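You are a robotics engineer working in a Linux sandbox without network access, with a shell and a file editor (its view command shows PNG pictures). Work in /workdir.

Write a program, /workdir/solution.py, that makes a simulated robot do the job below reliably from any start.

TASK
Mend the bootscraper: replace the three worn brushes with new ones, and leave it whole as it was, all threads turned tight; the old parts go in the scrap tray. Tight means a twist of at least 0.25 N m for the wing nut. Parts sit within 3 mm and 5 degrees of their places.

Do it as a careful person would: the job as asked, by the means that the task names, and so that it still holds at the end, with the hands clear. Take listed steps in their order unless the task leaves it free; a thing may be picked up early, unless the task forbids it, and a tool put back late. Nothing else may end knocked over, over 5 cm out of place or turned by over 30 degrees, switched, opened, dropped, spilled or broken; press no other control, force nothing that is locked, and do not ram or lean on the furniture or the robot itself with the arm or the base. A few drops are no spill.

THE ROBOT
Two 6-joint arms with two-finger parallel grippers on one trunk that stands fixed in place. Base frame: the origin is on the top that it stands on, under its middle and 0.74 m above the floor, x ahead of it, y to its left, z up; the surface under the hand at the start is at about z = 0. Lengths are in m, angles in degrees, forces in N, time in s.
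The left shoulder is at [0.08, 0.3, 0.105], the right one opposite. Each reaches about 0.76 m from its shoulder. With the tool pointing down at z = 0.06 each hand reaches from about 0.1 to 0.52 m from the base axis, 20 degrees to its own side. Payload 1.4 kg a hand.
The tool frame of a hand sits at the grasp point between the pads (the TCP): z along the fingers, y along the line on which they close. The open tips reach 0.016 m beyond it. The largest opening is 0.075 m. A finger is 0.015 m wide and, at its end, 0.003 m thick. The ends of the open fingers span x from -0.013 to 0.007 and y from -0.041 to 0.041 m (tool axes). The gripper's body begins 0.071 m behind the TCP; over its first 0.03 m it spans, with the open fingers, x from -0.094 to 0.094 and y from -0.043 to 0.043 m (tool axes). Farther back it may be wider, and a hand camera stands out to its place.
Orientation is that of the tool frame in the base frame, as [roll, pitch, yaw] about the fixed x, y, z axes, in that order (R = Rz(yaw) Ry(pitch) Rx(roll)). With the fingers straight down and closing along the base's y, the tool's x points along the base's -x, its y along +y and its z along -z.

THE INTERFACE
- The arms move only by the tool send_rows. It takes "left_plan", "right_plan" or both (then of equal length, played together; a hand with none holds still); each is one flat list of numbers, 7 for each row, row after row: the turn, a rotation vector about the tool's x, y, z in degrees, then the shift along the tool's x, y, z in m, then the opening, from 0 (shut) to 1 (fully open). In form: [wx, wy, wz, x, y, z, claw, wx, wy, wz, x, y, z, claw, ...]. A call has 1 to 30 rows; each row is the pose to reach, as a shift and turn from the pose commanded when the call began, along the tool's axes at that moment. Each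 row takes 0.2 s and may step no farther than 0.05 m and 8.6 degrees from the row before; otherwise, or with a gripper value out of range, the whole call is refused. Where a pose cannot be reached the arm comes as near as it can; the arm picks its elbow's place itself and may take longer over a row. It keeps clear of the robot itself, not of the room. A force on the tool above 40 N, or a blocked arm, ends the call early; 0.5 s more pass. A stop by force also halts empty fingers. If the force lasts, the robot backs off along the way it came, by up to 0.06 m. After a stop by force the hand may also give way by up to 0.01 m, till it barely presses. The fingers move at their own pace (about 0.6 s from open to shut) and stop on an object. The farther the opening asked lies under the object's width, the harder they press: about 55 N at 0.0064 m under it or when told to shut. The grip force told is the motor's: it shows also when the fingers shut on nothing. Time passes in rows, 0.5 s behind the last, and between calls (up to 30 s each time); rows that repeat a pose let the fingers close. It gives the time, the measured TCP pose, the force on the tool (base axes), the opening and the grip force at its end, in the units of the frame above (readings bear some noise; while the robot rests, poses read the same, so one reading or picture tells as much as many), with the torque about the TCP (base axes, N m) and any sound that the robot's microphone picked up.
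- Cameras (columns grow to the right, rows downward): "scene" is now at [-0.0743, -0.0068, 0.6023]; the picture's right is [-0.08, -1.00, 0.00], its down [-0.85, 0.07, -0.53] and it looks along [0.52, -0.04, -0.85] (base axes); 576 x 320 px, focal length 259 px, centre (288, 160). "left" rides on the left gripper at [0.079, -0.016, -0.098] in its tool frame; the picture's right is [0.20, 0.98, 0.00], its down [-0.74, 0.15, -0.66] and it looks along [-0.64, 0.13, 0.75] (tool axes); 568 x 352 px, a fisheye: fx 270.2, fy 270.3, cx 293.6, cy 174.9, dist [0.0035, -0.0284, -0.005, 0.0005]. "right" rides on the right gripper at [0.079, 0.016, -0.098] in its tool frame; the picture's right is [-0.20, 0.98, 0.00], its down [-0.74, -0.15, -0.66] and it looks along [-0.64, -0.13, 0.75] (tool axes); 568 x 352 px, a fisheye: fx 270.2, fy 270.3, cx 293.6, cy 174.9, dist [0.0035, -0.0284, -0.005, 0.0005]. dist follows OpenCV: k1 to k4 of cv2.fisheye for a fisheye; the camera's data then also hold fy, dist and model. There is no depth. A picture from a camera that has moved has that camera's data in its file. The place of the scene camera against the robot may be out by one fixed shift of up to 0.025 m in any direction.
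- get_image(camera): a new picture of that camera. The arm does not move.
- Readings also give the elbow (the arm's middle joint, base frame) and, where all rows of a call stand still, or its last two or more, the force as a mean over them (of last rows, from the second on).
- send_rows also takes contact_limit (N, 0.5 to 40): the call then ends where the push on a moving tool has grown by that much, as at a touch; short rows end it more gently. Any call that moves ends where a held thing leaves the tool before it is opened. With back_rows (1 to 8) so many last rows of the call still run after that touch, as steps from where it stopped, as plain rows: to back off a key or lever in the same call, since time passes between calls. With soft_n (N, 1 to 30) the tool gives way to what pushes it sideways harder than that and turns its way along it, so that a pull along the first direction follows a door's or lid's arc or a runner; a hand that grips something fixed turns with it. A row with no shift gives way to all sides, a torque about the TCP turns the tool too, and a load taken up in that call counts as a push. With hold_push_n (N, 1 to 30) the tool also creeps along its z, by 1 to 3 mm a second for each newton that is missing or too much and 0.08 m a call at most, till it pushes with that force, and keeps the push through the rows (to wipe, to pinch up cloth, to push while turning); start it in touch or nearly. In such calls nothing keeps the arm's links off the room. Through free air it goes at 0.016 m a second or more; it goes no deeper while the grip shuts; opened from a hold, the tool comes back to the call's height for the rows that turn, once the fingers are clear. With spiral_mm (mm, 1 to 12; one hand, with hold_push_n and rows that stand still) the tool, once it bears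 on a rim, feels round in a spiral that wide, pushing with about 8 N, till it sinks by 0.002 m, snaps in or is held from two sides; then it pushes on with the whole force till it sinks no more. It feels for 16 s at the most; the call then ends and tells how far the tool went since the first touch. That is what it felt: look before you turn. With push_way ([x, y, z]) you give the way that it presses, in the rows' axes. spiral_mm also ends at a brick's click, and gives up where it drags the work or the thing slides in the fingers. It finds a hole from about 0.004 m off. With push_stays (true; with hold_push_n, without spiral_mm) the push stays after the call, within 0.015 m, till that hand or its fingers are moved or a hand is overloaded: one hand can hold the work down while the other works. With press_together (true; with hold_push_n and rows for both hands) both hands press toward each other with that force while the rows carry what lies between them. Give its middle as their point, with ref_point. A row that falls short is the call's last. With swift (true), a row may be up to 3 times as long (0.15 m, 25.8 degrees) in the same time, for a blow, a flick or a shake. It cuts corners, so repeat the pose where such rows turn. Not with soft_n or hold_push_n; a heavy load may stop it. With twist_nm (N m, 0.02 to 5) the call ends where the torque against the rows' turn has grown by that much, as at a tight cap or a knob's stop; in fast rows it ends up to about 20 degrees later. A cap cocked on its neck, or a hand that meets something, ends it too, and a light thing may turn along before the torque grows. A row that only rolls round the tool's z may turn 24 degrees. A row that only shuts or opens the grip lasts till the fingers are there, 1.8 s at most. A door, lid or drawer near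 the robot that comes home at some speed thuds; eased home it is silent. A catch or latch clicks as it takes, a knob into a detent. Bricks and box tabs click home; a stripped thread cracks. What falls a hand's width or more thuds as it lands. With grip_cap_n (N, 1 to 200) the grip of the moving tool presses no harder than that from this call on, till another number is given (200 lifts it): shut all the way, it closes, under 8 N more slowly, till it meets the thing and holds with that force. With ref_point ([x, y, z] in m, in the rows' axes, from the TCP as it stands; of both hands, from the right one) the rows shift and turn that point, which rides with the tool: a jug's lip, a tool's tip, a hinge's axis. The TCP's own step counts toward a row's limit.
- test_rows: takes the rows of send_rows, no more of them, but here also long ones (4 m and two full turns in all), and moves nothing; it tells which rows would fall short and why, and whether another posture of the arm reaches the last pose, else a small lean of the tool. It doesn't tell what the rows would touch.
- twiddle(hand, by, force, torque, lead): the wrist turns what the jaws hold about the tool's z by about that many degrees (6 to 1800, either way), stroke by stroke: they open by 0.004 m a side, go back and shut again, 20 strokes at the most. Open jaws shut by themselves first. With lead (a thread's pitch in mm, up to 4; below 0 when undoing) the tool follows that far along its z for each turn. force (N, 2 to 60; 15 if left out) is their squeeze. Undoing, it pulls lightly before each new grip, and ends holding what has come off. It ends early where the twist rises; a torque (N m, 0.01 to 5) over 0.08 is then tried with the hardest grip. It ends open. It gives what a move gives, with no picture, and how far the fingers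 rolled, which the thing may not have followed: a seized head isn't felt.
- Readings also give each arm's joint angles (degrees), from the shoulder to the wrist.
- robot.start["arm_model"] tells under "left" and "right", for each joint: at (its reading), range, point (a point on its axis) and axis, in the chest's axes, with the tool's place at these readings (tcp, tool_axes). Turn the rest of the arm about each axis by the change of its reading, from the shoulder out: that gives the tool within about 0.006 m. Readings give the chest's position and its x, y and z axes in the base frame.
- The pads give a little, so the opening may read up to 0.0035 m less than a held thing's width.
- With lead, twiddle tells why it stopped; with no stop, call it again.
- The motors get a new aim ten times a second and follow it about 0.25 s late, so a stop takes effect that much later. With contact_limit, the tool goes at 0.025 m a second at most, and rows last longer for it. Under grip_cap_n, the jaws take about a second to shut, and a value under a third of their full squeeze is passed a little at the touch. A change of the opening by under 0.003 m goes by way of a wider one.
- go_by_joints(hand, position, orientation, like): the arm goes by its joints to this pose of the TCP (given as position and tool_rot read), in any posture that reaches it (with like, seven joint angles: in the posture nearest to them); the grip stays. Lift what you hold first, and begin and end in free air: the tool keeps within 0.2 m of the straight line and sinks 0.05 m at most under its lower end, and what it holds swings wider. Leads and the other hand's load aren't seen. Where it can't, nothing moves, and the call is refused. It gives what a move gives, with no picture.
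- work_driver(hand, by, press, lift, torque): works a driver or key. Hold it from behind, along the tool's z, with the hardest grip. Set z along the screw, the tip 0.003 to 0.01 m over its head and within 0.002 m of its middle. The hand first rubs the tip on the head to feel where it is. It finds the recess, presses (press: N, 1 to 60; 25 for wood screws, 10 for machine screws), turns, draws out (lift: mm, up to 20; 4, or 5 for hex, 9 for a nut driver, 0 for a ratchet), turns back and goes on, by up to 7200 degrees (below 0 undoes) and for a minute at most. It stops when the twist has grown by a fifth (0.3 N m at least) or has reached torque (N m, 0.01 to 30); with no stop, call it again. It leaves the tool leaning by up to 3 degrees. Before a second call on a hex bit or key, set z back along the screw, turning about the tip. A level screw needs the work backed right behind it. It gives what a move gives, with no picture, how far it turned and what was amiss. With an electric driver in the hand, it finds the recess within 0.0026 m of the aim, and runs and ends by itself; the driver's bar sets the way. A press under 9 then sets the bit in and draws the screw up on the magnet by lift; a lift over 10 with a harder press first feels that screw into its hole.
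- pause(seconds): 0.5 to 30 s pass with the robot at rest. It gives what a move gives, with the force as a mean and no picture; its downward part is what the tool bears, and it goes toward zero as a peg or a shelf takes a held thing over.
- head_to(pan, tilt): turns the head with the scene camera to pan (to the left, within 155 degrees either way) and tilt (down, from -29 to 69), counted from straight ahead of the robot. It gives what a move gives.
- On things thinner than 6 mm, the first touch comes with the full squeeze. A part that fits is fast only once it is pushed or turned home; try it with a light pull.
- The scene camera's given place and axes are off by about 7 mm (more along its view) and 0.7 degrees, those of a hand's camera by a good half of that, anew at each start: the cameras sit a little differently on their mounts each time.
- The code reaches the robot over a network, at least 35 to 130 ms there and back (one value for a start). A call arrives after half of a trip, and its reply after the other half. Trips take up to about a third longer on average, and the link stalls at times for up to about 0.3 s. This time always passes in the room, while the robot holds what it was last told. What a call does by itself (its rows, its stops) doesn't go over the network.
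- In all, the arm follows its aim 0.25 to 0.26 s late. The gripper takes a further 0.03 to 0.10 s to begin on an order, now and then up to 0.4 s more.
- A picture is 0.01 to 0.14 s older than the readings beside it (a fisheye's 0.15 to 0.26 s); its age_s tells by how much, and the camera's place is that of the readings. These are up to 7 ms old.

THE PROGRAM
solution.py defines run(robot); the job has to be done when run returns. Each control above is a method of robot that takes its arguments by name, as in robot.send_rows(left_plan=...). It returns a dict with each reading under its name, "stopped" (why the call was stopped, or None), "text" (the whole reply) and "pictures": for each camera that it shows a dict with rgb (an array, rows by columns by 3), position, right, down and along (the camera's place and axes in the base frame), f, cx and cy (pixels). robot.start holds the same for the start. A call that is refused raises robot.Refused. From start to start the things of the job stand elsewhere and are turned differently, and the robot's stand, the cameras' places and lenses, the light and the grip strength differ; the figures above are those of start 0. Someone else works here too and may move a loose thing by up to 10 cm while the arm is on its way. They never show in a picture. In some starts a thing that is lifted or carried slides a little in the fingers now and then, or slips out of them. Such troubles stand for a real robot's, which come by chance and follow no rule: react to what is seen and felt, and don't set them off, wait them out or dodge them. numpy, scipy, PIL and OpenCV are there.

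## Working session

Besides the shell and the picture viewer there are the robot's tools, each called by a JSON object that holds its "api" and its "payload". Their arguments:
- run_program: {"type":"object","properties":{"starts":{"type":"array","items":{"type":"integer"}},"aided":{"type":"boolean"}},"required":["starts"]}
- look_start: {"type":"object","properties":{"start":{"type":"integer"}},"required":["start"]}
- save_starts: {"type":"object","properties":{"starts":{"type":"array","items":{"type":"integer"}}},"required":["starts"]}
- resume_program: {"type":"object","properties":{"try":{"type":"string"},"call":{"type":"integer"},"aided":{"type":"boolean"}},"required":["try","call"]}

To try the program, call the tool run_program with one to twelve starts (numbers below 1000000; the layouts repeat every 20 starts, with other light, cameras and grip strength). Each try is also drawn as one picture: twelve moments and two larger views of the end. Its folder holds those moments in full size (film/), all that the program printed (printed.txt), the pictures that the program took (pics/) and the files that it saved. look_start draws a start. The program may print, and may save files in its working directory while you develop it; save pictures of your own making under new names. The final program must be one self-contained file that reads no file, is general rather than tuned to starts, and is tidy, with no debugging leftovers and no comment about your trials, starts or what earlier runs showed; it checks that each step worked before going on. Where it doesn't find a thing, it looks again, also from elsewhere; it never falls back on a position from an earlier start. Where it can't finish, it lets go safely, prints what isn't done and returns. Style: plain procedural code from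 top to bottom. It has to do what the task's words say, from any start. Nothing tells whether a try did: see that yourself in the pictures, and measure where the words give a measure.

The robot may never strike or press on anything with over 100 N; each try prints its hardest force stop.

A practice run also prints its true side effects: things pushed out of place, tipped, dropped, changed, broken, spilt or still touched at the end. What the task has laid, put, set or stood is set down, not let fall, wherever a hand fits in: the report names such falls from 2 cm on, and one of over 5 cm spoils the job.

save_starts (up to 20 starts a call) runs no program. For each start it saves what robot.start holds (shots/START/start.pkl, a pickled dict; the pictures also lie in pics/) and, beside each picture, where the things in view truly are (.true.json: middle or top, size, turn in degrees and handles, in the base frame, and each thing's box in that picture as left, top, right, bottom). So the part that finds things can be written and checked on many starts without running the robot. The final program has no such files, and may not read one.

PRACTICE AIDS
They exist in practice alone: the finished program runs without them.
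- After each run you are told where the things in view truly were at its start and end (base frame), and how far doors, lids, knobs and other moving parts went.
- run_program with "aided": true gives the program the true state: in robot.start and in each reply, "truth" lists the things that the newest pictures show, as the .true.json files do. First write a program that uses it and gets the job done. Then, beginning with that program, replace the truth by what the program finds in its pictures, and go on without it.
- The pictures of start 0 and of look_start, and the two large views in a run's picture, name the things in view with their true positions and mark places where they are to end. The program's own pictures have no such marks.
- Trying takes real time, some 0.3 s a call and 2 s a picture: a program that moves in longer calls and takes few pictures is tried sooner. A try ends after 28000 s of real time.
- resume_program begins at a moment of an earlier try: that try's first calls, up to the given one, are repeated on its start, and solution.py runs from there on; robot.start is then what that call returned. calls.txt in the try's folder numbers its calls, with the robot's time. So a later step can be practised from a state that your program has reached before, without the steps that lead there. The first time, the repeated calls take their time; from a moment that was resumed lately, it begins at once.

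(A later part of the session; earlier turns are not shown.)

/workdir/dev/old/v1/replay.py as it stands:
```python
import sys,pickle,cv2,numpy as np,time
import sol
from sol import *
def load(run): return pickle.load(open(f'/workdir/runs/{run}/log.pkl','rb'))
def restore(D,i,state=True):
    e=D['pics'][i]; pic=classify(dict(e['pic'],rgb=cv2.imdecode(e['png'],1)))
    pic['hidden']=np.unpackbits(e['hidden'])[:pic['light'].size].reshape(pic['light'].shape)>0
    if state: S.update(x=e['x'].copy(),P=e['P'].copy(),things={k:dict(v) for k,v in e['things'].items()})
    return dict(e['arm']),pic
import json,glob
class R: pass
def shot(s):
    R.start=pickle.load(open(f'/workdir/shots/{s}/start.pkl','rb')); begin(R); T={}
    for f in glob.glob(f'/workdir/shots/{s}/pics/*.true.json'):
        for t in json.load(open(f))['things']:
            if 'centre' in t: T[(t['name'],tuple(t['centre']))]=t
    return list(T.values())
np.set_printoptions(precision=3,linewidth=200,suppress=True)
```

```bash
cd /workdir/dev && cat e_move.py f_find.py
```

```text
# ---------------------------------------------------------------- moving

FRICTION = np.array([0.25, 0.49, 0.48, 0.39, 0.37, 0.3])     # degrees by which each joint trails its aim
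STIFFNESS = rad([80, 80, 80, 10, 10, 10])                    # N m per degree
BODY = cloud([box((-0.094, 0.094), (-0.043, 0.043), (-0.11, -0.071), DARK)])
ROBOT = [box((-0.1, 0.05), (-0.05, 0.05), (0, 0.7), DARK), box((-1, -0.04), (-1, 1), (0, 0.005), DARK)] + [
    part for y in (-0.3, 0.3) for part in (box((0.02, 0.1), (y - 0.105, y + 0.105), (0, 0.02), DARK),
                                           box((0, 0.115), (y - 0.055, y + 0.055), (0, 0.16), DARK))]


def update(reply):
    """Take in a reply. The play of a joint that has moved is unknown again."""
    for arm in S["arms"].values():
        before = arm["q"]
        take_readings(arm, reply)
        kept = np.exp(-np.abs(arm["q"] - before) / 2)
        i = arm["index"][PLAY]
        S["x"][i] *= kept
        S["P"][i, :] *= kept[:, None]
        S["P"][:, i] *= kept
        S["P"][i, i] += (1 - kept ** 2) * PLAY_SD ** 2
    return reply


def holds(arm, thing):
    return -0.005 < arm["gap"] - thing["width"] < 0.003 and arm["squeeze"] > 5


def plan_for(arm, aims):
    rows = [unnudge(inv(arm["sent"]) @ forward(arm, aim)[0]) for aim in aims]
    claw = np.clip(arm["opening"] / OPEN, 0, 1)
    return {arm["name"] + "_plan": [float(v) for row in rows for v in (*np.degrees(row[3:]), *row[:3], claw)]}


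def settle(arm):
    """Make the pose where the arm is its commanded pose."""
    position, orientation, angles = arm["told"]
    try:
        update(S["robot"].go_by_joints(hand=arm["name"], position=position, orientation=orientation, like=angles))
        arm["aim"] = inverse(arm, pose_from(position, orientation), arm["q"])[0]
        arm["sent"] = forward(arm, arm["aim"])[0]
    except S["robot"].Refused as why:
        log("REFUSED", why)  #D
        pass


def send(arm, aims, opening=None, **options):
    """Send joint aims as rows. Returns why the arm was stopped, or None."""
    arm.update(opening=arm["opening"] if opening is None else opening, home=False)
    rows, last, scale = [], arm["aim"], 3 if options.get("swift") else 1
    for aim in aims:
        distance, degrees = apart(forward(arm, last)[0], forward(arm, aim)[0])
        rows += list(np.linspace(last, aim, int(max(distance / 0.047, degrees / 8.3) / scale) + 2)[1:])
        last = aim
    for first in range(0, len(rows), 30):
        reply = update(S["robot"].send_rows(**plan_for(arm, rows[first:first + 30]), **options))
        arm["aim"] = rows[first:first + 30][-1]
        arm["sent"] = forward(arm, arm["aim"])[0]
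        note_move(arm, reply, options)  #D
        stopped = reply["stopped"] or next((key for key in reply if "out of reach" in key), None)
        if stopped:
            arm["aim"], arm["sent"] = arm["q"], arm["read"]
        if stopped and not reply["stopped"]:
            settle(arm)
        if arm["load"] and not holds(arm, arm["load"]):
            thing, arm["load"] = arm["load"], None
            put(thing["name"], shift(*place(thing["name"])[:2, 3]) @ turn(z=heading(place(thing["name"]))), 0.03, 30)
            raise Trouble("the %s slipped out of the fingers" % thing["name"])
        if stopped:
            return stopped
    return None


def strain(arm, q, press=0.0):
    """How far the joints must be aimed past q to bear the load and to press down with this force."""
    T, J = forward(arm, q)
    lift = np.array([0, 0, arm["load"]["weight"] if arm["load"] else 0])
    lever = T[:3, :3] @ arm["load"]["seat"][:3, 3] if arm["load"] else np.zeros(3)
    return J.T @ np.r_[lift - [0, 0, press], np.cross(lever, lift)] / STIFFNESS


def follow_joints(arm, path, opening=None, press=0.0, **options):
    """Follow joint readings, one a row, aiming ahead of friction and load."""
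    q, aims = arm["q"], []
    lead = arm["aim"] - q - strain(arm, q)
    for goal in path:
        lead = np.clip(lead + 8 * (goal - q), -FRICTION, FRICTION)
        aims.append(np.clip(goal + lead + strain(arm, goal, press), *(arm["range"] + [0.2, -0.2]).T))
        q = goal
    return send(arm, aims, opening, **options)


def leaned(arm, T, margin=2.0, near=None):
    """The joint readings for T, with the tool leaned away from the shoulder as far as it takes to be reached."""
    out, angle = rad(bearing(arm, T)), 0.0
    while angle < 55:
        tilt = rot(rad(angle) * np.array([np.sin(out), -np.cos(out), 0]))
        q, left = joints_for(arm, pose(tilt @ T[:3, :3], T[:3, 3]), near)
        if left >= margin:
            return q
        angle += np.clip((margin - left) / 1.5, 0.1, 5)
    raise Trouble("the %s hand cannot reach %s" % (arm["name"], T[:3, 3].round(2)))


def follow(arm, poses, opening=None, **options):
    """Follow true tool poses, one a row."""
    path = [arm["q"]]
    for T in poses:
        path.append(leaned(arm, T, 0.8, path[-1]))
    return follow_joints(arm, path[1:], opening, **options)


def go(arm, T, opening=None, step=0.02, **options):
    """Go straight to T."""
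    start = tool(arm)
    distance, degrees = apart(start, T)
    count = int(max(distance / step, degrees / 6)) + 1
    return follow(arm, [blend(start, T, (k + 1) / count) for k in range(count)], opening, **options)


def grip(arm, opening):
    return send(arm, [arm["aim"]], opening)


def hand_points(opening):
    """Points all over the hand but for the very ends of the fingers."""
    fingers = np.concatenate([finger_points(hull, opening, side) for hull in FINGER_HULLS for side in (-1, 1)])
    return np.r_[BODY, np.unique(fingers[fingers[:, 2] < 0.01].round(4), axis=0)]


def bulk(arm, opening):
    """Points all over the hand and what it holds."""
    held = [apply(arm["load"]["seat"], cloud(arm["load"]["boxes"]))] if arm["load"] else []
    return np.concatenate([hand_points(opening), *held])


def clearance(poses, points, reserved=()):
    """For each pose, how near these points come to the things, the robot's own stand and the table's ends."""
    points = np.array([apply(T, points) for T in poses], np.float32)
    room = np.full(len(poses), 0.1)
    beyond = [box((-1, 1), (end, 3 * end), (0, 1), DARK) for end in S["ends"].values()]
    for T, boxes in [(np.eye(4), ROBOT + beyond), *reserved] + [(place(name), assembly(name)) for name in hosted(None)]:
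        x, y, z = np.moveaxis(apply(inv(T), points), -1, 0)
        for low, high, _, _ in boxes:
            gaps = [np.abs(v - (a + b) / 2) - (b - a) / 2 for v, a, b in zip((x, y, z), low, high)]
            room = np.minimum(room, np.maximum(np.maximum(gaps[0], gaps[1]), gaps[2]).min(1))
    return room


def joint_path(arm, stops):
    path = []
    for a, b in zip(stops, stops[1:]):
        distance, degrees = apart(forward(arm, a)[0], forward(arm, b)[0])
        path += list(np.linspace(a, b, int(max(distance / 0.038, degrees / 7.2) + 0.9) + 1)[1:])
    return path or stops[-1:]


def allowed(arm, poses):
    """Whether the robot's own check lets the arm pass through these poses."""
    make_way(arm)
    stops = [arm["aim"], *(leaned(arm, T) for T in poses)]
    path = [q for a, b in zip(stops, stops[1:]) for q in np.linspace(a, b, 7)[1:]]
    text = S["robot"].test_rows(**plan_for(arm, path))["text"]
    log("  TEST", (1000 * poses[-1][:3, 3]).round(), text[:300])  #D
    return "every row is in reach" in text


def at_reach(arm, T, distance):
    return shift(*(distance / reach(arm, T) - 1) * (T[:2, 3] - arm["points"][0][:2])) @ T


def travel(arm, T, opening=None):
    """Go to T through free air: up, in towards the shoulder, round, out and down, no higher than it takes."""
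    ends, goal = (tool(arm), T), leaned(arm, T)
    points = bulk(arm, max(opening or 0, arm["gap"]))
    swings = abs(wrap(bearing(arm, ends[0]) - bearing(arm, T))) > 12
    best = (-9, joint_path(arm, [arm["q"], goal]), 0, 0)
    for height in np.arange(min(ends[0][2, 3], T[2, 3]), 0.25, 0.02):
        up = [shift(z=max(height - end[2, 3], 0)) @ end for end in ends]
        near = [at_reach(arm, end, min(reach(arm, end), 0.33)) for end in up if swings]
        try:
            path = joint_path(arm, [arm["q"], *(leaned(arm, P) for P in [up[0], *near, up[1]]), goal])
        except Trouble:
            continue
        poses = [tool(arm, q=q) for q in [arm["q"], *path]]
        poses += [blend(A, B, 0.5) for A, B in zip(poses, poses[1:])]
        room = np.minimum(clearance(poses, points), [apply(P, points)[:, 2].min() for P in poses])
        way = np.array([[apart(P, poses[k])[0] for k in (0, len(path))] for P in poses])
        spare = np.minimum(room - np.minimum(0.018, (room[[0, len(path)]] - 0.003 + 0.25 * way).min(1)), 0).sum()
        best = max(best, (spare - height / 20, path, height, room.min()), key=lambda choice: choice[0])
        if best[0] > -(height + 0.02) / 20:
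            break
    log(" travel height %.2f room %.1f rows %d" % (best[2], 1000 * best[3], len(best[1])))  #D
    if follow_joints(arm, best[1], opening) or apart(tool(arm), T)[0] > 0.015:
        raise Trouble("the %s arm was held up on its way" % arm["name"])


def go_home(arm):
    if not arm["home"]:
        T = shift(0.2, arm["side"] * np.clip(abs(S["ends"][arm["name"]]) - 0.15, 0.3, 0.44), 0.15)
        travel(arm, T @ down(yaw=bearing(arm, T)))
        arm["home"] = True


def make_way(arm):
    go_home(S["arms"]["left" if arm["name"] == "right" else "right"])


# ---------------------------------------------------------------- finding things

def spots(pics, kind, centre, radius, z=0.0, marks=None):
    """Poses at which the pictures show a thing of this kind, best first."""
    if not kind["marks"]:
        found = [hit for pic in pics if pic["arm"] for hit in spot_nut(pic, centre, min(radius, 0.15), z, 0.35)]
    else:
        found = spot(pics, marks or kind["marks"], kind["period"], centre, radius, z, kind.get("least", 0.3))
    log("  spots", [("%.2f" % score, (1000 * T[:3, 3]).round(), round(heading(T))) for score, T in found[:5]])  #D
    return [T for _, T in found if 0 < T[0, 3] < 0.75 and S["ends"]["right"] - 0.1 < T[1, 3] < S["ends"]["left"] + 0.1]


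def views(centre):
    """Ever more pictures of the table around a point: from the head, then from the hands."""
    for arm in S["arms"].values():
        go_home(arm)
    yield scene_photo()
    for arm in sorted(S["arms"].values(), key=lambda arm: reach(arm, shift(*centre))):
        out = bearing(arm, shift(*centre))
        for yaw in np.clip([out, out - 35, out + 35], -100, 100):
            distance = np.clip(reach(arm, shift(*centre)) - 0.04, 0.2, 0.36)
            travel(arm, shift(*arm["points"][0][:2]) @ turn(z=yaw) @ down(distance, 0, 0.15))
            yield photo(arm)
        go_home(arm)


def respot(pic, name, radius):
    """Search a picture for a standing thing within this radius of where it was."""
    thing, was = S["things"][name], place(name)
    twins = [place(other) for other in hosted(None) if other != name and S["things"][other]["boxes"] is thing["boxes"]]
    for T in spots([pic], thing, was[:2, 3], radius, thing["z"], assembly(name, "marks")):
        if all(apart(T, twin)[0] > apart(T, was)[0] for twin in twins):
            before = S["x"].copy(), S["P"].copy()
            put(name, T @ turn(z=wrap(heading(was) - heading(T)) - wrap(heading(was) - heading(T), thing["period"])), 0.1, 30)
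            tie(pic, name, 0.01 if thing["marks"] else 0.0005, 4)
            if not thing["marks"] or see(pic, name, 0.55 if pic["arm"] else 0.35):
                return True
            S["x"], S["P"] = before
    return False


def vagueness(pic, name, goal):
    """How ill a picture taken from there would tell where goal lies on a thing (m)."""
    seen, own = inv(eye(pic)) @ place(name), S["things"][name]["boxes"][0][2]
    edges, normals, colours = shape_of(pic, name)(seen)
    edges, normals = edges[colours == own], normals[colours == own]
    prior_info = np.diag(np.r_[0.01, 0.01, 0.005, 0.015, 0.015, 0.04] ** -2.0)
    info = align(pic, seen, edges, normals, pixels(pic, apply(seen, edges)), seen, prior_info, 1)[1]
    lever = np.c_[np.eye(3), -cross_matrix(apply(inv(place(name)), goal[:3, 3]))]
    return np.sqrt(np.trace(lever @ inv(info) @ lever.T))


def lookouts(arm, name, goal, opening):
    """Poses near goal for looking at a thing, best first."""
    points, options = bulk(arm, opening), []
    pic = masked(arm, S["robot"].start["pictures"][arm["name"]], opening)
    level = shift(*goal[:3, 3]) @ turn(z=heading(goal @ turn(y=180)))
    views = [level @ down(-back, aside, up, yaw, -10) for back in (0, 0.06, 0.12, 0.18) for up in (0.03, 0.08)
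             for aside in (0, 0.07, -0.07, 0.14, -0.14) for yaw in (0, 30, -30)]
    for T in sorted(views, key=lambda T: apart(T, goal)):
        cost = apart(T, goal)[0] / 150 + apart(T, goal)[1] / 80000
        if not 0.15 < reach(arm, T) < 0.55 or T[2, 3] > 0.2 or len(options) > 2 and cost + 0.001 > min(options)[0]:
            continue
        try:
            pic["q"] = leaned(arm, T)
        except Trouble:
            continue
        T = tool(arm, q=pic["q"])
        x, _, z = apply(T, points).T
        if clearance([T], points)[0] > 0.015 and z.min() > 0.015 and x.max() < max(apply(goal, points)[:, 0].max(), 0.4) + 0.02:
            options.append((cost + vagueness(pic, name, goal), len(options), T))
    log("  lookouts", len(options), [("%.1f" % (1000 * o[0]), (1000 * (inv(level) @ o[2])[:3, 3]).round(), round(heading(inv(level) @ o[2] @ turn(y=180)))) for o in sorted(options)[:2]])  #D
    return [T for _, _, T in sorted(options)]


def find(arm, name, goal, opening=None):
    """Go and find a thing on which the hand is to work at goal. If it is not near its place, raise Trouble."""
    make_way(arm)
    options = lookouts(arm, name, goal, opening or arm["gap"]) if S["things"][name]["marks"] else []
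    travel(arm, next((T for T in options[:12] if allowed(arm, [T])), shift(z=S["things"][name].get("hover", 0.08)) @ goal), opening)
    pic, was = photo(arm), place(name)
    if arm["load"] and arm["load"]["marks"]:
        see_load(pic)
    if not ((name in ("base", "tray") and see(pic, name, 0.65)) or respot(pic, name, 0.05)):
        if not (respot(pic, name, 0.2) or any(respot(other, name, 0.25) for other in views(was[:2, 3]))):
            raise Missing("the %s is nowhere to be seen" % name)
        raise Trouble("the %s was not at its place" % name)
    distance, degrees = apart(was, place(name))
    if distance > 0.02 or degrees > (12 if S["things"][name]["marks"] else 35):
        raise Trouble("the %s was not at its place" % name)


def table_end(pics, side):
    """How far the bare table goes on beside a shoulder."""
    ys = side * np.arange(0.42, 0.8, 0.005)
    bare = np.max([overhead(pic, pic["maps"][GREY], np.arange(-0.02, 0.03, 0.005), ys, 0) for pic in pics], 0)
    return ys[np.argmax(np.r_[bare.mean(1)[:-1], 0] < 0.3)] - 0.015 * side


def survey():
    """Gauge the hand cameras, and find the bootscraper, the tray and the new brushes."""
    pics = [scene_photo(S["robot"].start["pictures"]["scene"])]
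    update(S["robot"].head_to(pan=0, tilt=60))
    pics.append(scene_photo())
    S["ends"] = {name: table_end(pics, side) for name, side in SIDE.items()}
    log("ENDS", S["ends"])  #D
    for arm in S["arms"].values():
        go(arm, shift(z=0.05) @ tool(arm), step=0.03)
        for x in 0.2, 0.24, 0.17:
            follow_joints(arm, joint_path(arm, [arm["q"], leaned(arm, down(0.22, 0.3 * arm["side"], 0.16))]))
            go(arm, down(x, 0.3 * arm["side"], 0.11, 0, -15), step=0.03)
            if see_fingers(photo(arm)):
                break
        go_home(arm)
    sides = [mark for seat in SIDE_SEATS.values() for mark in moved(seat, SIDE_BRUSH["marks"][:1])]
    wanted = [(["base"], BASE, BASE["marks"] + sides), (["tray"], TRAY, None),
              (["new brush %d" % k for k in (1, 2, 3)], NEW_BRUSH, None)]
    for pic in views((0.35, 0.3)):
        pics.append(pic)
        for names, kind, marks in wanted:
            found = [] if names[0] in S["things"] else spots(pics, kind, (0.33, 0.05), 0.6, 0, marks)
            for name, T in zip(names, found if len(found) >= len(names) else []):
                enter(name, kind)
                put(name, T, 0.03, 4)
        if all(names[0] in S["things"] for names, _, _ in wanted):
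            break
    else:
        raise Missing("the bootscraper, the tray or a new brush is nowhere to be seen")
    for k, seat in enumerate(SOLE_SEATS):
        enter("worn brush %d" % (k + 1), WORN_BRUSH, "base", seat)
    for side in SIDE:
        enter(side + " side brush", SIDE_BRUSH, "base", SIDE_SEATS[side])
        enter(side + " wing nut", NUT, "base", NUT_SEATS[side])
    for name in hosted(None):
        respot(pics[2], name, 0.02)
```

```bash
cd /workdir/dev && cat g_handle.py h_job.py z_debug.py
```

```text
# ---------------------------------------------------------------- picking up and setting down

def frame(host):
    return place(host) if host else np.eye(4)


def nearer_arm(T):
    return min(S["arms"].values(), key=lambda arm: reach(arm, T))


def ways_round(thing, seat):
    return [seat @ turn(z=yaw) for yaw in range(0, 360, thing["period"])]


def grip_pose(kind, x, yaw, lean):
    """The tool's pose on a part, with the ends of the pads at the part's gripping height."""
    pads = shift(y=kind["middle"]) @ turn(z=yaw) @ down(x, 0, kind["height"] + 0.00006 * lean, 0, lean)
    return pads @ shift(0.001, 0, -0.011)


def fits(arm, thing, T, host, room=0.003):
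    """Whether the open hand has room at T, and can draw the thing straight out of its seat from there."""
    rises = (0, thing["entry"] + 0.008) if host == "base" else (0,)
    return (all(margin > 2 and abs(q[5]) < 103 for q, margin in (joints_for(arm, shift(z=rise) @ T) for rise in rises))
            and clearance([T], hand_points(thing["opening"]))[0] > room)


def can_descend(arm, T):
    return allowed(arm, [shift(z=0.06) @ T, T])


def choose_grip(name, host, seats):
    """A hand, its pose on the thing and its sideways tilt; if there is one, such that it also reaches a seat."""
    thing, T, choices = S["things"][name], place(name), []
    ends = [T] + [frame(host) @ seat for seat in seats[:1]]
    arms = [arm for arm in S["arms"].values() if arm is nearer_arm(T) or abs(bearing(arm, T)) < 73 and reach(arm, T) < 0.6]
    arms.sort(key=lambda arm: max(reach(arm, end) for end in ends))
    grips = [grip_pose(thing, x, yaw, lean) for lean in thing["leans"] for x in thing["offsets"] for yaw in (0, 180)]
    for tilt in (0,) if thing["host"] else (0, 5, -5, 10, -10):
        for G, arm in ((G, arm) for G in grips for arm in arms):
            if fits(arm, thing, T @ tilted(G, tilt), thing["host"]):
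                direct = not seats or G[2, 2] < -0.92 + 0.06 * (thing["period"] == 360) and any(
                    fits(arm, thing, frame(host) @ seat @ G, host) for seat in seats)
                choices.append((arm, G, tilt))
                if direct and can_descend(arm, T @ tilted(G, tilt)):
                    return choices[-1]
        for arm, G, tilt in choices:
            if can_descend(arm, T @ tilted(G, tilt)):
                return arm, G, tilt
        choices = []
    raise Missing("no hand can take hold of the %s" % name)


def tilted(G, tilt):
    return shift(z=0.0004 * abs(tilt)) @ G @ turn(x=tilt)


def take_hold(arm, name, G):
    """Note that the hand holds this thing. The pads square it up; the rest is as it was measured."""
    thing = S["things"][name]
    off = unnudge(inv(place(name) @ G) @ tool(arm)) * [1, 0, 1, 0, 1, 0]
    thing.update(host=arm["name"], seat=inv(G @ nudge(off)))
    arm["load"] = thing


def pick_up(arm, name, G, tilt):
    thing = S["things"][name]
    host, grasp = thing["host"], tilted(G, tilt)
    find(arm, host or name, place(name) @ grasp, thing["opening"])
    travel(arm, shift(z=thing["hover"]) @ place(name) @ grasp)
    if thing["marks"]:
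        see(photo(arm), host or name, 0.75)
    go(arm, place(name) @ grasp, step=0.015)
    if apart(tool(arm), place(name) @ grasp)[0] > 0.005:
        raise Trouble("the fingers did not get down beside the %s" % name)
    grip(arm, 0)
    if not holds(arm, thing):
        raise Trouble("the fingers did not close on the %s" % name)
    take_hold(arm, name, G)
    note_truth(name)  #D
    lift(arm, thing["entry"] if host == "base" else 0)
    if doorway(arm, tool(arm)) is not None:
        go(arm, doorway(arm, tool(arm)))
    note_truth(name)  #D


def doorway(arm, T):
    """If the load is hemmed in above T, as between the studs: the pose a step nearer where it is free."""
    nearer = T @ shift(y=-0.04 * np.sign(T[0, 1]))
    room = clearance([shift(z=0.02) @ P for P in (T, nearer)], bulk(arm, arm["gap"]))
    return nearer if room[0] < 0.01 < room[1] else None


def lift(arm, entry):
    above = shift(z=entry + 0.015) @ tool(arm)
    go(arm, above, step=0.012)
    if tool(arm)[2, 3] < above[2, 3] - 0.01:
        raise Trouble("the %s does not come up" % arm["load"]["name"])


def free_spots(kind, arms, reserved=()):
    """Poses on the table with room for a thing, best first: off to one hand's side, or handy for both."""
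    spots = [shift(x, y) @ turn(z=yaw) for x in np.arange(0.02, 0.45, 0.02) for y in np.arange(-0.6, 0.61, 0.02)
             if all(0.18 < reach(arm, shift(x, y)) < 0.42 for arm in arms) for yaw in (0, 45, 90, 135)]
    room = clearance(spots, cloud(kind["boxes"], 0.025), reserved)
    cost = -4 * np.minimum(room, 0.05)
    for k, T in enumerate(spots):
        far = max(reach(arm, T) for arm in arms)
        cost[k] += far + abs(T[0, 0]) / 20 - min(T[0, 3], 0.16) if len(arms) > 1 else 0.4 * abs(far - 0.24) + 0.5 * max(0.2 - abs(T[1, 3]), 0)
    return [spots[k] for k in np.argsort(cost) if room[k] > 0.022]


def parking(arm, relay):
    """Where to put the held thing for now. Room is kept for handing brushes over and for the side brushes."""
    thing, both, reserved = arm["load"], list(S["arms"].values()), []
    if not relay:
        reserved = [(T, [box((-0.1, 0.1), (-0.032, 0.032), (0, 0.04), DARK)]) for T in free_spots(NEW_BRUSH, both)[:1]]
        for name in hosted("base") if thing["boxes"] is NUT["boxes"] else []:
            if name.endswith("side brush"):
                reserved += [(T, SIDE_BRUSH["boxes"]) for T in free_spots(SIDE_BRUSH, [nearer_arm(place(name))], reserved)[:1]]
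    for arms, kept, room in (both if relay else [arm], reserved, 0.02), (both if relay else [arm], [], 0.008), ([arm], [], 0.003):
        for T in free_spots(thing, arms, kept)[:80]:
            for way in T, T @ turn(z=180):
                if fits(arm, thing, way @ inv(thing["seat"]), None, room) and can_descend(arm, way @ inv(thing["seat"])):
                    return way
    raise Missing("there is no room on the table for the %s" % thing["name"])


FEEL = [(0, 0)] + [(r * np.cos(a), r * np.sin(a)) for r, n in ((0.0015, 6), (0.003, 8)) for a in rad(np.arange(n) * 360 / n)]


def feel_in(arm, goal, entry):
    """Try the way into the seat, at goal and then round about it."""
    depth = min(entry, 0.012)
    for dx, dy in FEEL:
        go(arm, shift(dx, dy, entry + 0.005) @ goal, step=0.008)
        note_truth(arm["load"]["name"])  #D
        go(arm, shift(dx, dy, entry - depth) @ goal, step=0.005, press=1)
        note_truth(arm["load"]["name"])  #D
        log("  sunk %.1f" % (1000 * (goal[2, 3] + entry - tool(arm)[2, 3])))  #D
        if tool(arm)[2, 3] < goal[2, 3] + entry - 0.6 * depth:
            return True
        go(arm, shift(dx, dy, entry + 0.012) @ goal)
    return False


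def set_down(arm, host, seat):
    """Lower the held thing onto the table or into its seat till it bears there, and let go."""
    thing = arm["load"]
    entry = thing["entry"] if host == "base" else 0.0
    above = shift(z=0.045 if host == "tray" else entry + 0.018)
    if host:
        find(arm, host, shift(z=entry) @ frame(host) @ seat @ inv(thing["seat"]))
    goal = frame(host) @ seat @ inv(thing["seat"])
    door = doorway(arm, above @ goal)
    travel(arm, above @ goal if door is None else door)
    if host == "base":
        see(photo(arm), host, 0.75)
        goal = frame(host) @ seat @ inv(thing["seat"])
    if door is not None:
        go(arm, above @ goal, step=0.012)
    if not entry or feel_in(arm, goal, entry):
        go(arm, goal, step=0.01, press=4)
    note_truth(thing["name"])  #D
    log("  short %.1f" % (1000 * (tool(arm)[2, 3] - goal[2, 3])))  #D
    if tool(arm)[2, 3] > goal[2, 3] + (0.004 if entry else 0.012):
        lift(arm, entry)
        raise Trouble("the %s did not go down into its place" % thing["name"])
    let_go(arm)
    if host:
        thing.update(host=host, seat=seat)
    note_truth(thing["name"])  #D
    go(arm, shift(z=thing["hover"]) @ tool(arm), step=0.015)
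    photo(arm)  #D
    note_truth(thing["name"])  #D


def let_go(arm):
    """Stop pressing, then open the fingers a little."""
    thing, arm["load"] = arm["load"], None
    T = place(thing["name"])
    put(thing["name"], shift(*T[:2, 3]) @ turn(z=heading(T)), 0.003, 3)
    go(arm, shift(z=0.0005) @ tool(arm))
    grip(arm, thing["width"] + 0.012)


def bring(name, host=None, seats=()):
    """Carry a part to one of these seats, or to a free spot; by way of the table if no hand reaches both ends."""
    thing = S["things"][name]
    seats = [way for seat in seats for way in ways_round(thing, seat)]
    for _ in range(12):
        try:
            if thing["host"] not in SIDE:
                pick_up(*choose_grip_logged(name, host, seats))
            arm = S["arms"][thing["host"]]
            for seat in seats:
                if fits(arm, thing, frame(host) @ seat @ inv(thing["seat"]), host):
                    return set_down(arm, host, seat)
            set_down(arm, None, parking(arm, bool(seats)))
            if not seats:
                return None
        except Trouble as trouble:
            recover(trouble)
    raise Missing("the %s could not be brought to its place" % name)


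def choose_grip_logged(name, host, seats):
    arm, G, tilt = choose_grip(name, host, seats)
    log("GRIP", name, arm["name"], G[:3, 3].round(3), "lean %.0f" % np.degrees(np.arccos(-G[2, 2])), tilt)  #D
    return arm, name, G, tilt


def recover(trouble):
    """Free an empty hand that is down among the things."""
    print("Trying again:", trouble)
    log("TROUBLE", trouble)  #D
    for arm in S["arms"].values():
        if not arm["load"] and not arm["home"]:
            grip(arm, max(arm["gap"] + 0.01, 0.052))
            go(arm, shift(z=np.clip(0.1 - tool(arm)[2, 3], 0.025, 0.06)) @ tool(arm))
        if not arm["home"]:
            settle(arm)


# ---------------------------------------------------------------- the wing nuts

NUT_GRIP = grip_pose(NUT, 0, 0, 10)


def nut_at(side, height, yaw):
    """The pose of a nut this far up its stud, with its wings along yaw."""
    return shift(*(place("base") @ NUT_SEATS[side])[:3, 3] + [0, 0, height]) @ turn(z=yaw)


def roll(arm, side, height, start, end, lead=0.0, step=16, opening=None, **options):
    """Turn the hand round the stud from one yaw to another, rising by lead for each turn."""
    yaws = np.linspace(start, end, int(abs(end - start) / step) + 2)[1:]
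    return follow(arm, [nut_at(side, height + lead * (yaw - start) / 360, yaw) @ NUT_GRIP for yaw in yaws],
                  opening, swift=step > 8, **options)


def grip_nut(side, height):
    """Take a nut on its stud by the hub, with the nearer hand. Returns the arm and the yaw of the wings."""
    arm = nearer_arm(nut_at(side, 0, 0))
    out = bearing(arm, nut_at(side, 0, 0))
    yaw = out + wrap(heading(place(side + " wing nut")) - out, 180)
    for _ in range(9):
        try:
            find(arm, "base", nut_at(side, height, out) @ NUT_GRIP, OPEN)
            travel(arm, nut_at(side, height + NUT["hover"], yaw) @ NUT_GRIP)
            see(photo(arm), "base", 0.75)
            go(arm, nut_at(side, height, yaw) @ NUT_GRIP, step=0.01)
            grip(arm, 0)
            if holds(arm, NUT):
                return arm, yaw
            yaw = out + wrap(yaw + 60 - out, 180)
            raise Trouble("the fingers did not close on the hub of the %s wing nut" % side)
        except Trouble as trouble:
            recover(trouble)
    raise Missing("the %s wing nut cannot be gripped" % side)


def regrip(arm, side, height, start, end, look):
    """Open, turn back by half a turn and close on the hub again."""
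    grip(arm, OPEN)
    roll(arm, side, height, start, end)
    if look:
        doubt("base", 0.001, 0.3)
        see(photo(arm), "base", 0.75)
        go(arm, nut_at(side, height, end) @ NUT_GRIP)
    grip(arm, 0)
    return holds(arm, NUT)


def unscrew(side):
    """Undo a nut by half turns under a light pull, till it comes up in the fingers."""
    name, height = side + " wing nut", 0.0
    arm, yaw = grip_nut(side, height)
    out = bearing(arm, nut_at(side, 0, 0))
    for stroke in range(24):
        before = tool(arm)[2, 3]
        roll(arm, side, height, yaw, out + 90, PITCH, 16 if stroke else 8, press=-4 if stroke else 0)
        height = min(height + PITCH * (out + 90 - yaw) / 360, THREAD)
        S["things"][name]["seat"] = inv(place("base")) @ nut_at(side, height, out + 90)
        note_truth(name)  #D
        log("  rose %.1f h %.1f" % (1000 * (tool(arm)[2, 3] - before), 1000 * height))  #D
        if tool(arm)[2, 3] > before + 0.0035:
            S["things"][name].update(host=arm["name"], seat=inv(NUT_GRIP))
            arm["load"] = S["things"][name]
            return lift(arm, NUT["entry"])
        yaw = out - 90
        if not regrip(arm, side, height, out + 90, yaw, stroke % 3 == 0):
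            recover(Trouble("the fingers missed the hub of the " + name))
            arm, yaw = grip_nut(side, height)
    raise Missing("the %s does not come off" % name)


def tighten(side):
    """Run a nut down by half turns under a light push, till the twist stops the hand."""
    name, height = side + " wing nut", THREAD
    arm, yaw = grip_nut(side, height)
    out = bearing(arm, nut_at(side, 0, 0))
    for stroke in range(24):
        stopped = roll(arm, side, height, yaw, out - 90, PITCH, 16 if height > PITCH else 6.5, press=2, twist_nm=0.4)
        end = out + wrap(heading(tool(arm) @ turn(y=180)) - out)
        height = max(height + PITCH * (end - yaw) / 360, 0)
        S["things"][name]["seat"] = inv(place("base")) @ nut_at(side, height, end)
        note_truth(name)  #D
        if stopped:
            follow(arm, [nut_at(side, height, end - more) @ NUT_GRIP for more in (3, 6, 9, 9)])
            twist = arm["moment"][2]
            log("  TWIST", twist, "h %.1f" % (1000 * height))  #D
            note_truth(name)  #D
            go(arm, tool(arm))
            if twist > 0.45:
                grip(arm, OPEN)
                return go(arm, shift(z=0.03) @ tool(arm))
        yaw = end + 180 if end < out - 80 else end
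        if not regrip(arm, side, height, end, yaw, stroke % 3 == 0):
            recover(Trouble("the fingers missed the hub of the " + name))
            arm, yaw = grip_nut(side, height)
    raise Missing("the %s does not get tight" % name)


# ---------------------------------------------------------------- the job

def run(robot):
    begin(robot)
    try:
        survey()
        for side in "right", "left":
            unscrew(side)
            bring(side + " wing nut")
            bring(side + " side brush")
        for k, seat in enumerate(TRAY_SEATS):
            bring("worn brush %d" % (k + 1), "tray", [seat])
        for seat in SOLE_SEATS[::-1]:
            loose = [name for name in hosted(None) if name.startswith("new brush")]
            bring(min(loose, key=lambda name: norm(place(name)[:2, 3])), "base", [seat])
        for side in "left", "right":
            bring(side + " side brush", "base", [SIDE_SEATS[side]])
            stud = place("base") @ NUT_SEATS[side]
            out = bearing(nearer_arm(stud), stud)
            bring(side + " wing nut", "base", [inv(place("base")) @ nut_at(side, THREAD, out + 20)])
            tighten(side)
    except (Trouble, Missing) as why:
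        print("Not done:", why)
        log("NOT DONE", why)  #D
    for arm in S["arms"].values():
        go_home(arm)

import pickle, sys, time, base64, zlib, copy, traceback
DBG = dict(lines=[], pics=[], moves=[], fits=[], checks=[], calls=0, step=0, depth=0)
np.set_printoptions(suppress=True, linewidth=200)
def log(*a):
    DBG["lines"].append(" ".join(str(x) for x in a))
    if a[0] == "TROUBLE":
        DBG["troubles"] = DBG.get("troubles", 0) + 1
        if DBG["troubles"] > globals().get("MAX_TROUBLES", 99): raise KeyboardInterrupt
def note_fit(pic, T, points, good):
    DBG["fits"].append((pic.get("n"), pixels(pic, apply(T, points)).astype(np.float32), good))
def state():
    return pickle.dumps({k: v for k, v in S.items() if k != "robot"})
def note_photo(pic):
    pic["n"] = len(DBG["pics"])
    raw = {k: v for k, v in pic.items() if k not in ("img", "maps", "hidden", "rgb", "arm")}
    DBG["pics"].append(dict(pic=raw, png=cv2.imencode(".png", pic["rgb"])[1], hidden=np.packbits(pic["hidden"]), arm=pic["arm"] and pic["arm"]["name"], S=zlib.compress(state()), truth=DBG.get("truth")))
    log("PHOTO", pic["n"], pic["arm"]["name"] if pic["arm"] else "scene")
def note_move(arm, reply, options):
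    DBG["moves"].append(dict(name=arm["name"], sent=arm["sent"], read=arm["read"], q=arm["q"], qs=arm["aim"], F=arm["force"], M=arm["moment"], opt=options, stop=reply["stopped"], truth=reply.get("truth"), tool=tool(arm), t=reply["time_s"], load=arm["load"] and arm["load"]["name"]))
    T = tool(arm)
    std = ("stopped", "stops so far", "text", "time_s", "chest", "head pan", "truth", "pictures", "left_", "right_", "left joints allow", "right joints allow")
    odd = {k: v for k, v in reply.items() if not k.startswith(std)}
    log("t%.0f" % reply["time_s"], "c%d" % DBG["calls"], arm["name"][0], (T[:3, 3] * 1000).round(1), "yaw %.1f" % heading(T @ turn(y=180)), "z", np.degrees(T[:2, 2]).round(1), "lag", (arm["q"] - arm["aim"]).round(1),
        "F", arm["force"], "Mz", arm["moment"][2], "gap %.1f" % (1000 * arm["gap"]), reply[arm["name"] + "_gripper_force"], options or "", (reply["stopped"] or "")[:200], odd or "")
def note_truth(name):
    if not DBG.get("truth"): return
    key = {"new": "green", "wor": "worn"}.get(name[:3], "wing" if "nut" in name else "black")
    T = place(name); c = apply(T, {"green": (0, 0, .019), "worn": (0, 0, .019), "wing": (0, 0, .011), "black": (0, -.016, .032)}[key])
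    ts = [t for t in DBG["truth"] if t["name"].startswith(key)]; b = [t for t in DBG["truth"] if t["name"].startswith("boots")]
    if not ts: return log("      TRUE none")
    t = min(ts, key=lambda t: norm(c - t["centre"]))
    log("      TRUE", name, (1000 * np.array(t["centre"])).round(), t["yaw"], t["tilt"], "est-true", (1000 * (c - t["centre"])).round(1), "%.1f" % wrap(heading(T) - t["yaw"], 180),
        *(["base", b[0]["centre"][:2], b[0]["yaw"], "est-true", (1000 * (place("base")[:2, 3] - b[0]["centre"][:2])).round(1)] if b else []))
class Counted:
    def __init__(self, robot): self._r = robot; self.start = robot.start; self.Refused = robot.Refused
    def __getattr__(self, key):
        def call(**kw):
            reply = getattr(self._r, key)(**kw); DBG["calls"] += 1
            DBG["truth"] = reply.get("truth") or DBG.get("truth"); DBG["reply"] = {k: v for k, v in reply.items() if k != "pictures"}
            if reply["time_s"] > globals().get("MAX_TIME", 9999) if "time_s" in reply else 0: raise KeyboardInterrupt
            return reply
        return call
def dump():
    open("log.txt", "w").write("\n".join(DBG["lines"]) + "\n")
    DBG["S"] = state()
    pickle.dump(DBG, open("log.pkl", "wb"))
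def stepped(f):
    def g(*a, **k):
        if DBG["depth"]: return f(*a, **k)
        DBG["step"] += 1
        if RESUME and DBG["step"] < RESUME[0]: return
        if DBG["step"] > globals().get("LAST_STEP", 99): raise KeyboardInterrupt
        DBG["checks"].append((DBG["step"], DBG["calls"], zlib.compress(state()), f.__name__))
        log("STEP", DBG["step"], "call", DBG["calls"], f.__name__, a[:2], "cpu %.0f" % time.process_time()); DBG["depth"] = 1
        try: return f(*a, **k)
        finally: DBG["depth"] = 0
    return g
RESUME = globals().get("RESUME")
for _n in STEPS if "STEPS" in globals() else ("survey", "unscrew", "bring", "tighten"): globals()[_n] = stepped(globals()[_n])
_begin = begin
def begin(robot):
    if RESUME:
        S.update(pickle.loads(zlib.decompress(base64.b64decode(RESUME[2]))), robot=robot); DBG["calls"] = RESUME[1]
    else: _begin(robot)
_run = run
def run(robot):
    DBG["truth"] = robot.start.get("truth")
    try:
        _run(Counted(robot))
    except KeyboardInterrupt: pass
    except Exception:
        log(traceback.format_exc()); raise
    finally:
        dump()
```

```bash
cd /workdir/dev && cat mock.py replay.py view.py ov.py t_tuft.py; ls ../runs | head -80
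```

```text
"""Kinematic dry run of the planning on the saved layouts: mock.py seed start..."""
from replay import *
import sol
from scipy.spatial.transform import Rotation as Rot
class Mock:
    class Refused(Exception): pass
    def __init__(s,start): s.start=start; s.t=0; s.q={}; s.cmd={}; s.gap={}; s.tw=0; s.leaf=9; s.room=(9,'')
    def reply(s,stopped=None,**k):
        r=dict(stopped=stopped,time_s=s.t,**k)
        for n,a in S['arms'].items():
            q=s.q.get(n,a['q']); T=forward(a,q)[0]; g=s.gap.get(n,.075)
            r.update({n+'_position':T[:3,3],n+'_tool_rot':Rot.from_matrix(T[:3,:3]).as_euler('xyz',degrees=True),n+'_joint angles':np.insert(q,2,0),n+'_finger_gap':g,n+'_gripper_force':50*(a['opening']==0),n+'_ft_force':[0,0,0],n+'_moment':[0,0,.6]})
        return r
    def test_rows(s,**k): return dict(text='every row is in reach')
    def go_by_joints(s,**k): raise s.Refused()
    def head_to(s,**k): s.t+=1; return s.reply()
    def send_rows(s,left_plan=None,right_plan=None,swift=False,**o):
        n='left' if left_plan else 'right'; a=S['arms'][n]; rows=np.array(left_plan or right_plan).reshape(-1,7); assert len(rows)<=30
        C=s.cmd.get(n,a['read']); q=s.q.get(n,a['q']); last=C; aim=q; k=3 if swift else 1
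        for r in rows:
            T=C@nudge(np.r_[r[3:6],rad(r[:3])]); d,g=apart(last,T); assert d<=.05*k and g<=8.6*k,(d,g); last=T
            aim,m=inverse(a,T,aim); assert m>0,('limit',aim); tgt=aim-strain(a,aim); q=tgt-np.clip(tgt-q,-FRICTION,FRICTION); s.t+=.2
            pts=hand_points(s.gap.get(n,.075))
            if a['load']: pts=np.r_[pts,apply(a['load']['seat'],cloud(a['load']['boxes']))]
            E=a['chest']
            for ax,p,an in zip(a['axes'][:2],a['points'][:2],rad(q-a['at'])): E=E@pose(rot(ax*an),p-rot(ax*an)@p)
            s.elbow=min(getattr(s,'elbow',9),S['ends']['left']-apply(E,a['points'][2])[1])
            P=apply(tool(a,q=q),pts); L=s.L; x0=L['centre'][0]-L['size'][1]/2
            s.leaf=min(s.leaf,np.max([(x0+.73*P[:,2]-P[:,0])*.81,np.abs(P[:,1]-L['centre'][1])-.21,P[:,2]-.265],0).min())
        s.cmd[n]=last; s.q[n]=q; s.t+=.5; op=rows[-1,6]*.075
        if op==0:
            if a['load']: op=a['load']['width']
            else: op=min((t for t in S['things'].values() if 'width' in t),key=lambda t:norm(apply(place(t['name']),(0,t['middle'],t['height']))-tool(a,q=q)[:3,3]))['width']
        s.t+=abs(op-s.gap.get(n,.075))*6; s.gap[n]=op
        if 'twist_nm' in o:
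            s.tw+=1
            if s.tw%3==0: s.cmd[n]=forward(a,q)[0]; return s.reply('twist')
        return s.reply()
def dry(st,seed,verbose=False):
    T=shot(st); m=Mock(R.start); m.L=[t for t in T if t['name']=='leaflet'][0]; rng=np.random.default_rng(seed*100+st)
    DBG.update(lines=[],moves=[],checks=[],step=0,calls=0,depth=0)
    def survey():
        by=[t for t in T if t['name']=='bootscraper base'][0]['centre'][1]; S['ends']=dict(left=by+.59,right=by-.59)
        for a in S['arms'].values():
            S['x'][a['index'][:6]]=np.clip(rng.normal(size=6),-2,2)*ARM_SD[:6]*(seed>0); go(a,shift(z=.05)@tool(a)); follow_joints(a,joint_path(a,[a['q'],leaned(a,down(.22,.3*a['side'],.16))])); go(a,down(.2,.3*a['side'],.11,0,-15)); go_home(a)
        k=0
        for t in T:
            P=shift(*t['centre'][:2])@turn(z=t['yaw'])
            if t['name']=='bootscraper base': enter('base',BASE); put('base',P@turn(z=90),.001,1)
            if t['name']=='scrap tray': enter('tray',TRAY); put('tray',P@turn(z=90),.001,1)
            if t['name'].startswith('green'): k+=1; enter('new brush %d'%k,NEW_BRUSH); put('new brush %d'%k,P,.001,1)
        for k,seat in enumerate(SOLE_SEATS): enter('worn brush %d'%(k+1),WORN_BRUSH,'base',seat)
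        for side in SIDE: enter(side+' side brush',SIDE_BRUSH,'base',SIDE_SEATS[side]); enter(side+' wing nut',NUT,'base',NUT_SEATS[side])
    sol.survey=survey; sol.photo=lambda a:None; sol.see=lambda *a:True; sol.respot=lambda *a:True; sol.see_load=lambda *a:None; sol.dump=lambda:None
    t0=time.time(); sol.run(m); L=DBG['lines']
    sp=[float(l.split()[4]) for l in L if l.startswith(' travel')]
    print('start',st,'t %.0f cpu %.0f'%(m.t,time.time()-t0),'leaf %.0f elbow %.0f'%(1000*m.leaf,1000*m.elbow),'spare',sorted(sp)[:4],'|',' '.join(l.split()[1][0]+l.split()[2][0]+':'+l.split()[4][0]+l.split()[-2]+('/'+l.split()[-1] if l.split()[-1]!='0' else '') for l in L if l.startswith('GRIP')),[l for l in L if l.startswith(('TROUBLE','NOT'))][:3],flush=True)
    open('/tmp/mock_%d.txt'%st,'w').write('\n'.join(L))
    return draw(st,m.L)
def draw(st,L):
    im=np.full((320,520,3),235,np.uint8); px=lambda P:np.round(np.c_[260-400*P[:,1],300-400*P[:,0]]).astype(np.int32)
    def poly(T,b,c): cv2.polylines(im,[px(apply(T,[(b[0][0],b[0][1],0),(b[1][0],b[0][1],0),(b[1][0],b[1][1],0),(b[0][0],b[1][1],0)]))],True,c,1)
    for b in ROBOT+[box((0,.7),S['ends'].values(),(0,0),0)]: poly(np.eye(4),b,(0,0,0))
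    poly(shift(*L['centre'][:2]),box((-.096,.096),(-.21,.21),(0,0),0),(150,150,150))
    for c in DBG['checks']+[(0,0,zlib.compress(state()))]:
        S.update(pickle.loads(zlib.decompress(c[2])))
        for n in hosted(None):
            for b in S['things'][n]['boxes'][:2]: poly(place(n),b,{'n':(0,160,0),'b':(200,0,0),'t':(0,0,200),'w':(0,100,160)}.get(n[0],(160,0,160)))
    for e,f in zip(DBG['moves'],DBG['moves'][1:]):
        if e['load'] and not f['load'] and e['tool'][2,3]<.022: cv2.circle(im,tuple(px(e['tool'][None,:3,3])[0]),3,(0,120,255),-1)
    cv2.putText(im,str(st),(4,16),0,.6,(0,0,0),2); return im
if __name__=='__main__':
    ims=[dry(int(st),int(sys.argv[1])) for st in sys.argv[2:]]
    while len(ims)%3: ims.append(ims[0]*0)
    cv2.imwrite('/workdir/pics/m.png',np.vstack([np.hstack(ims[i:i+3]) for i in range(0,len(ims),3)]))
import sys,pickle,cv2,numpy as np,time,zlib
import sol
from sol import *
def load(run): return pickle.load(open(f'/workdir/runs/{run}/log.pkl','rb'))
def restore(D,i,state=True):
    e=D['pics'][i]; pic=classify(dict(e['pic'],rgb=cv2.imdecode(e['png'],1)))
    pic['hidden']=np.unpackbits(e['hidden'])[:pic['hidden'].size].reshape(pic['hidden'].shape)>0
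    if state: S.update(pickle.loads(zlib.decompress(e['S'])))
    pic['arm']=S['arms'][e['arm']] if e['arm'] else None
    return pic
import json,glob
class R: pass
def shot(s):
    R.start=pickle.load(open(f'/workdir/shots/{s}/start.pkl','rb')); sol._begin(R); T={}
    for f in glob.glob(f'/workdir/shots/{s}/pics/*.true.json'):
        for t in json.load(open(f))['things']:
            if 'centre' in t: T[(t['name'],tuple(t['centre']))]=t
    return list(T.values())
np.set_printoptions(precision=3,linewidth=200,suppress=True)
import sys,pickle,cv2,numpy as np
# view.py rundir cols scale idx... [crop=x0,y0,x1,y1] [raw]
def load(run): return pickle.load(open(f'/workdir/runs/{run}/log.pkl','rb'))
def rgb(e): return cv2.imdecode(e['png'],1)
if __name__=='__main__':
    D=load(sys.argv[1]); cols=int(sys.argv[2]); sc=float(sys.argv[3]); ims=[]; crop=None
    for a in sys.argv[4:]:
        if a.startswith('crop='): crop=[int(int(v)*sc) for v in a[5:].split(',')]
    for a in sys.argv[4:]:
        if not a.lstrip('-').isdigit(): continue
        i=int(a)%len(D['pics']); im=cv2.resize(rgb(D['pics'][i])[:,:,::-1],None,fx=sc,fy=sc,interpolation=cv2.INTER_CUBIC); im=(255*(im/255.)**.7).astype(np.uint8)
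        if 'raw' not in sys.argv:
          for j,uv,good in D['fits']:
            if j==i:
                for u,g in zip((uv+.5)*sc-.5,good): cv2.circle(im,tuple(np.round(u*16).astype(int)),14,(0,255,0) if g else (0,0,255),-1,cv2.LINE_AA,4)
        im=np.ascontiguousarray(im[::-1,::-1])
        if crop: im=np.ascontiguousarray(im[crop[1]:crop[3],crop[0]:crop[2]])
        cv2.putText(im,str(i),(4,16),0,.6,(0,255,255),2); ims.append(im)
    h=max(i.shape[0] for i in ims); w=max(i.shape[1] for i in ims); ims=[np.pad(i,((0,h-i.shape[0]),(0,w-i.shape[1]),(0,0))) for i in ims]
    while len(ims)%cols: ims.append(ims[0]*0)
    cv2.imwrite('/workdir/pics/m.png',np.vstack([np.hstack(ims[i:i+cols]) for i in range(0,len(ims),cols)]))
"""overlay helper: ov(pic, T_cam_obj, boxes) -> image; tri: triangulate"""
from replay import *
def draw_boxes(pic,items,sc=3,crop=None,gamma=.7,label=None):
    im=cv2.resize(pic['rgb'][:,:,::-1],None,fx=sc,fy=sc,interpolation=cv2.INTER_CUBIC); im=(255*(im/255.)**gamma).astype(np.uint8)
    for T,boxes,col in items:
        for low,high,*_ in boxes:
            for axis in range(3):
                st=np.linspace(low[axis],high[axis],24)
                for a in low,high:
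                    for b in low,high:
                        e=np.empty((24,3)); e[:,axis],e[:,axis-1],e[:,axis-2]=st,a[axis-1],b[axis-2]
                        uv=(pixels(pic,apply(T,e))+.5)*sc-.5
                        cv2.polylines(im,[np.round(uv*16).astype(np.int32)],False,col,1,cv2.LINE_AA,4)
    im=np.ascontiguousarray(im[::-1,::-1])
    if crop: im=np.ascontiguousarray(im[int(crop[1]*sc):int(crop[3]*sc),int(crop[0]*sc):int(crop[2]*sc)])
    if label is not None: cv2.putText(im,str(label),(4,16),0,.6,(0,255,255),2)
    return im
def mont(ims,cols,out='/workdir/pics/m.png'):
    h=max(i.shape[0] for i in ims); w=max(i.shape[1] for i in ims); ims=[np.pad(i,((0,h-i.shape[0]),(0,w-i.shape[1]),(0,0))) for i in ims]
    while len(ims)%cols: ims.append(ims[0]*0)
    cv2.imwrite(out,np.vstack([np.hstack(ims[i:i+cols]) for i in range(0,len(ims),cols)]))
from ov import *
ims=[]
for run,i,name in ('008_start0',48,'new brush 3'),('008_start0',49,'new brush 3'),('008_start0',60,'new brush 1'),('008_start0',61,'new brush 1'),('008_start0',41,'new brush 2'),('008_start0',64,'new brush 1'):
    D=load(run); pic=restore(D,i)
    if i in(48,60): respot(pic,name,.05)
    pic['camera']=inv(place(name))@eye(pic); xs,ys=ticks(.095,.0002),ticks(.024,.0002)
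    im=np.stack([overhead(pic,pic['img'][...,c],xs,ys,.038) for c in (2,1,0)],-1); im=(255*(im/255)**.7).astype(np.uint8)
    for x in range(-90,91,10): cv2.line(im,(int(475+5*x),0),(int(475+5*x),10+10*(x==0)),(0,255,255),1)
    for y in range(-20,21,10): cv2.line(im,(0,120+5*y),(10,120+5*y),(0,255,255),1)
    ims.append(im)
mont(ims,2)
002_start2
003_start2
003_start4
003_start5
004_start5
005_start0
005_start5
006_start0
006_start2
006_start5
007_start0
007_start17
007_start2
007_start3
007_start5
008_start0
008_start13
008_start15
008_start17
008_start2
008_start3
008_start4
008_start5
009_start12
009_start2
009_start4
009_start9
010_start0
010_start12
010_start4
010_start5
```

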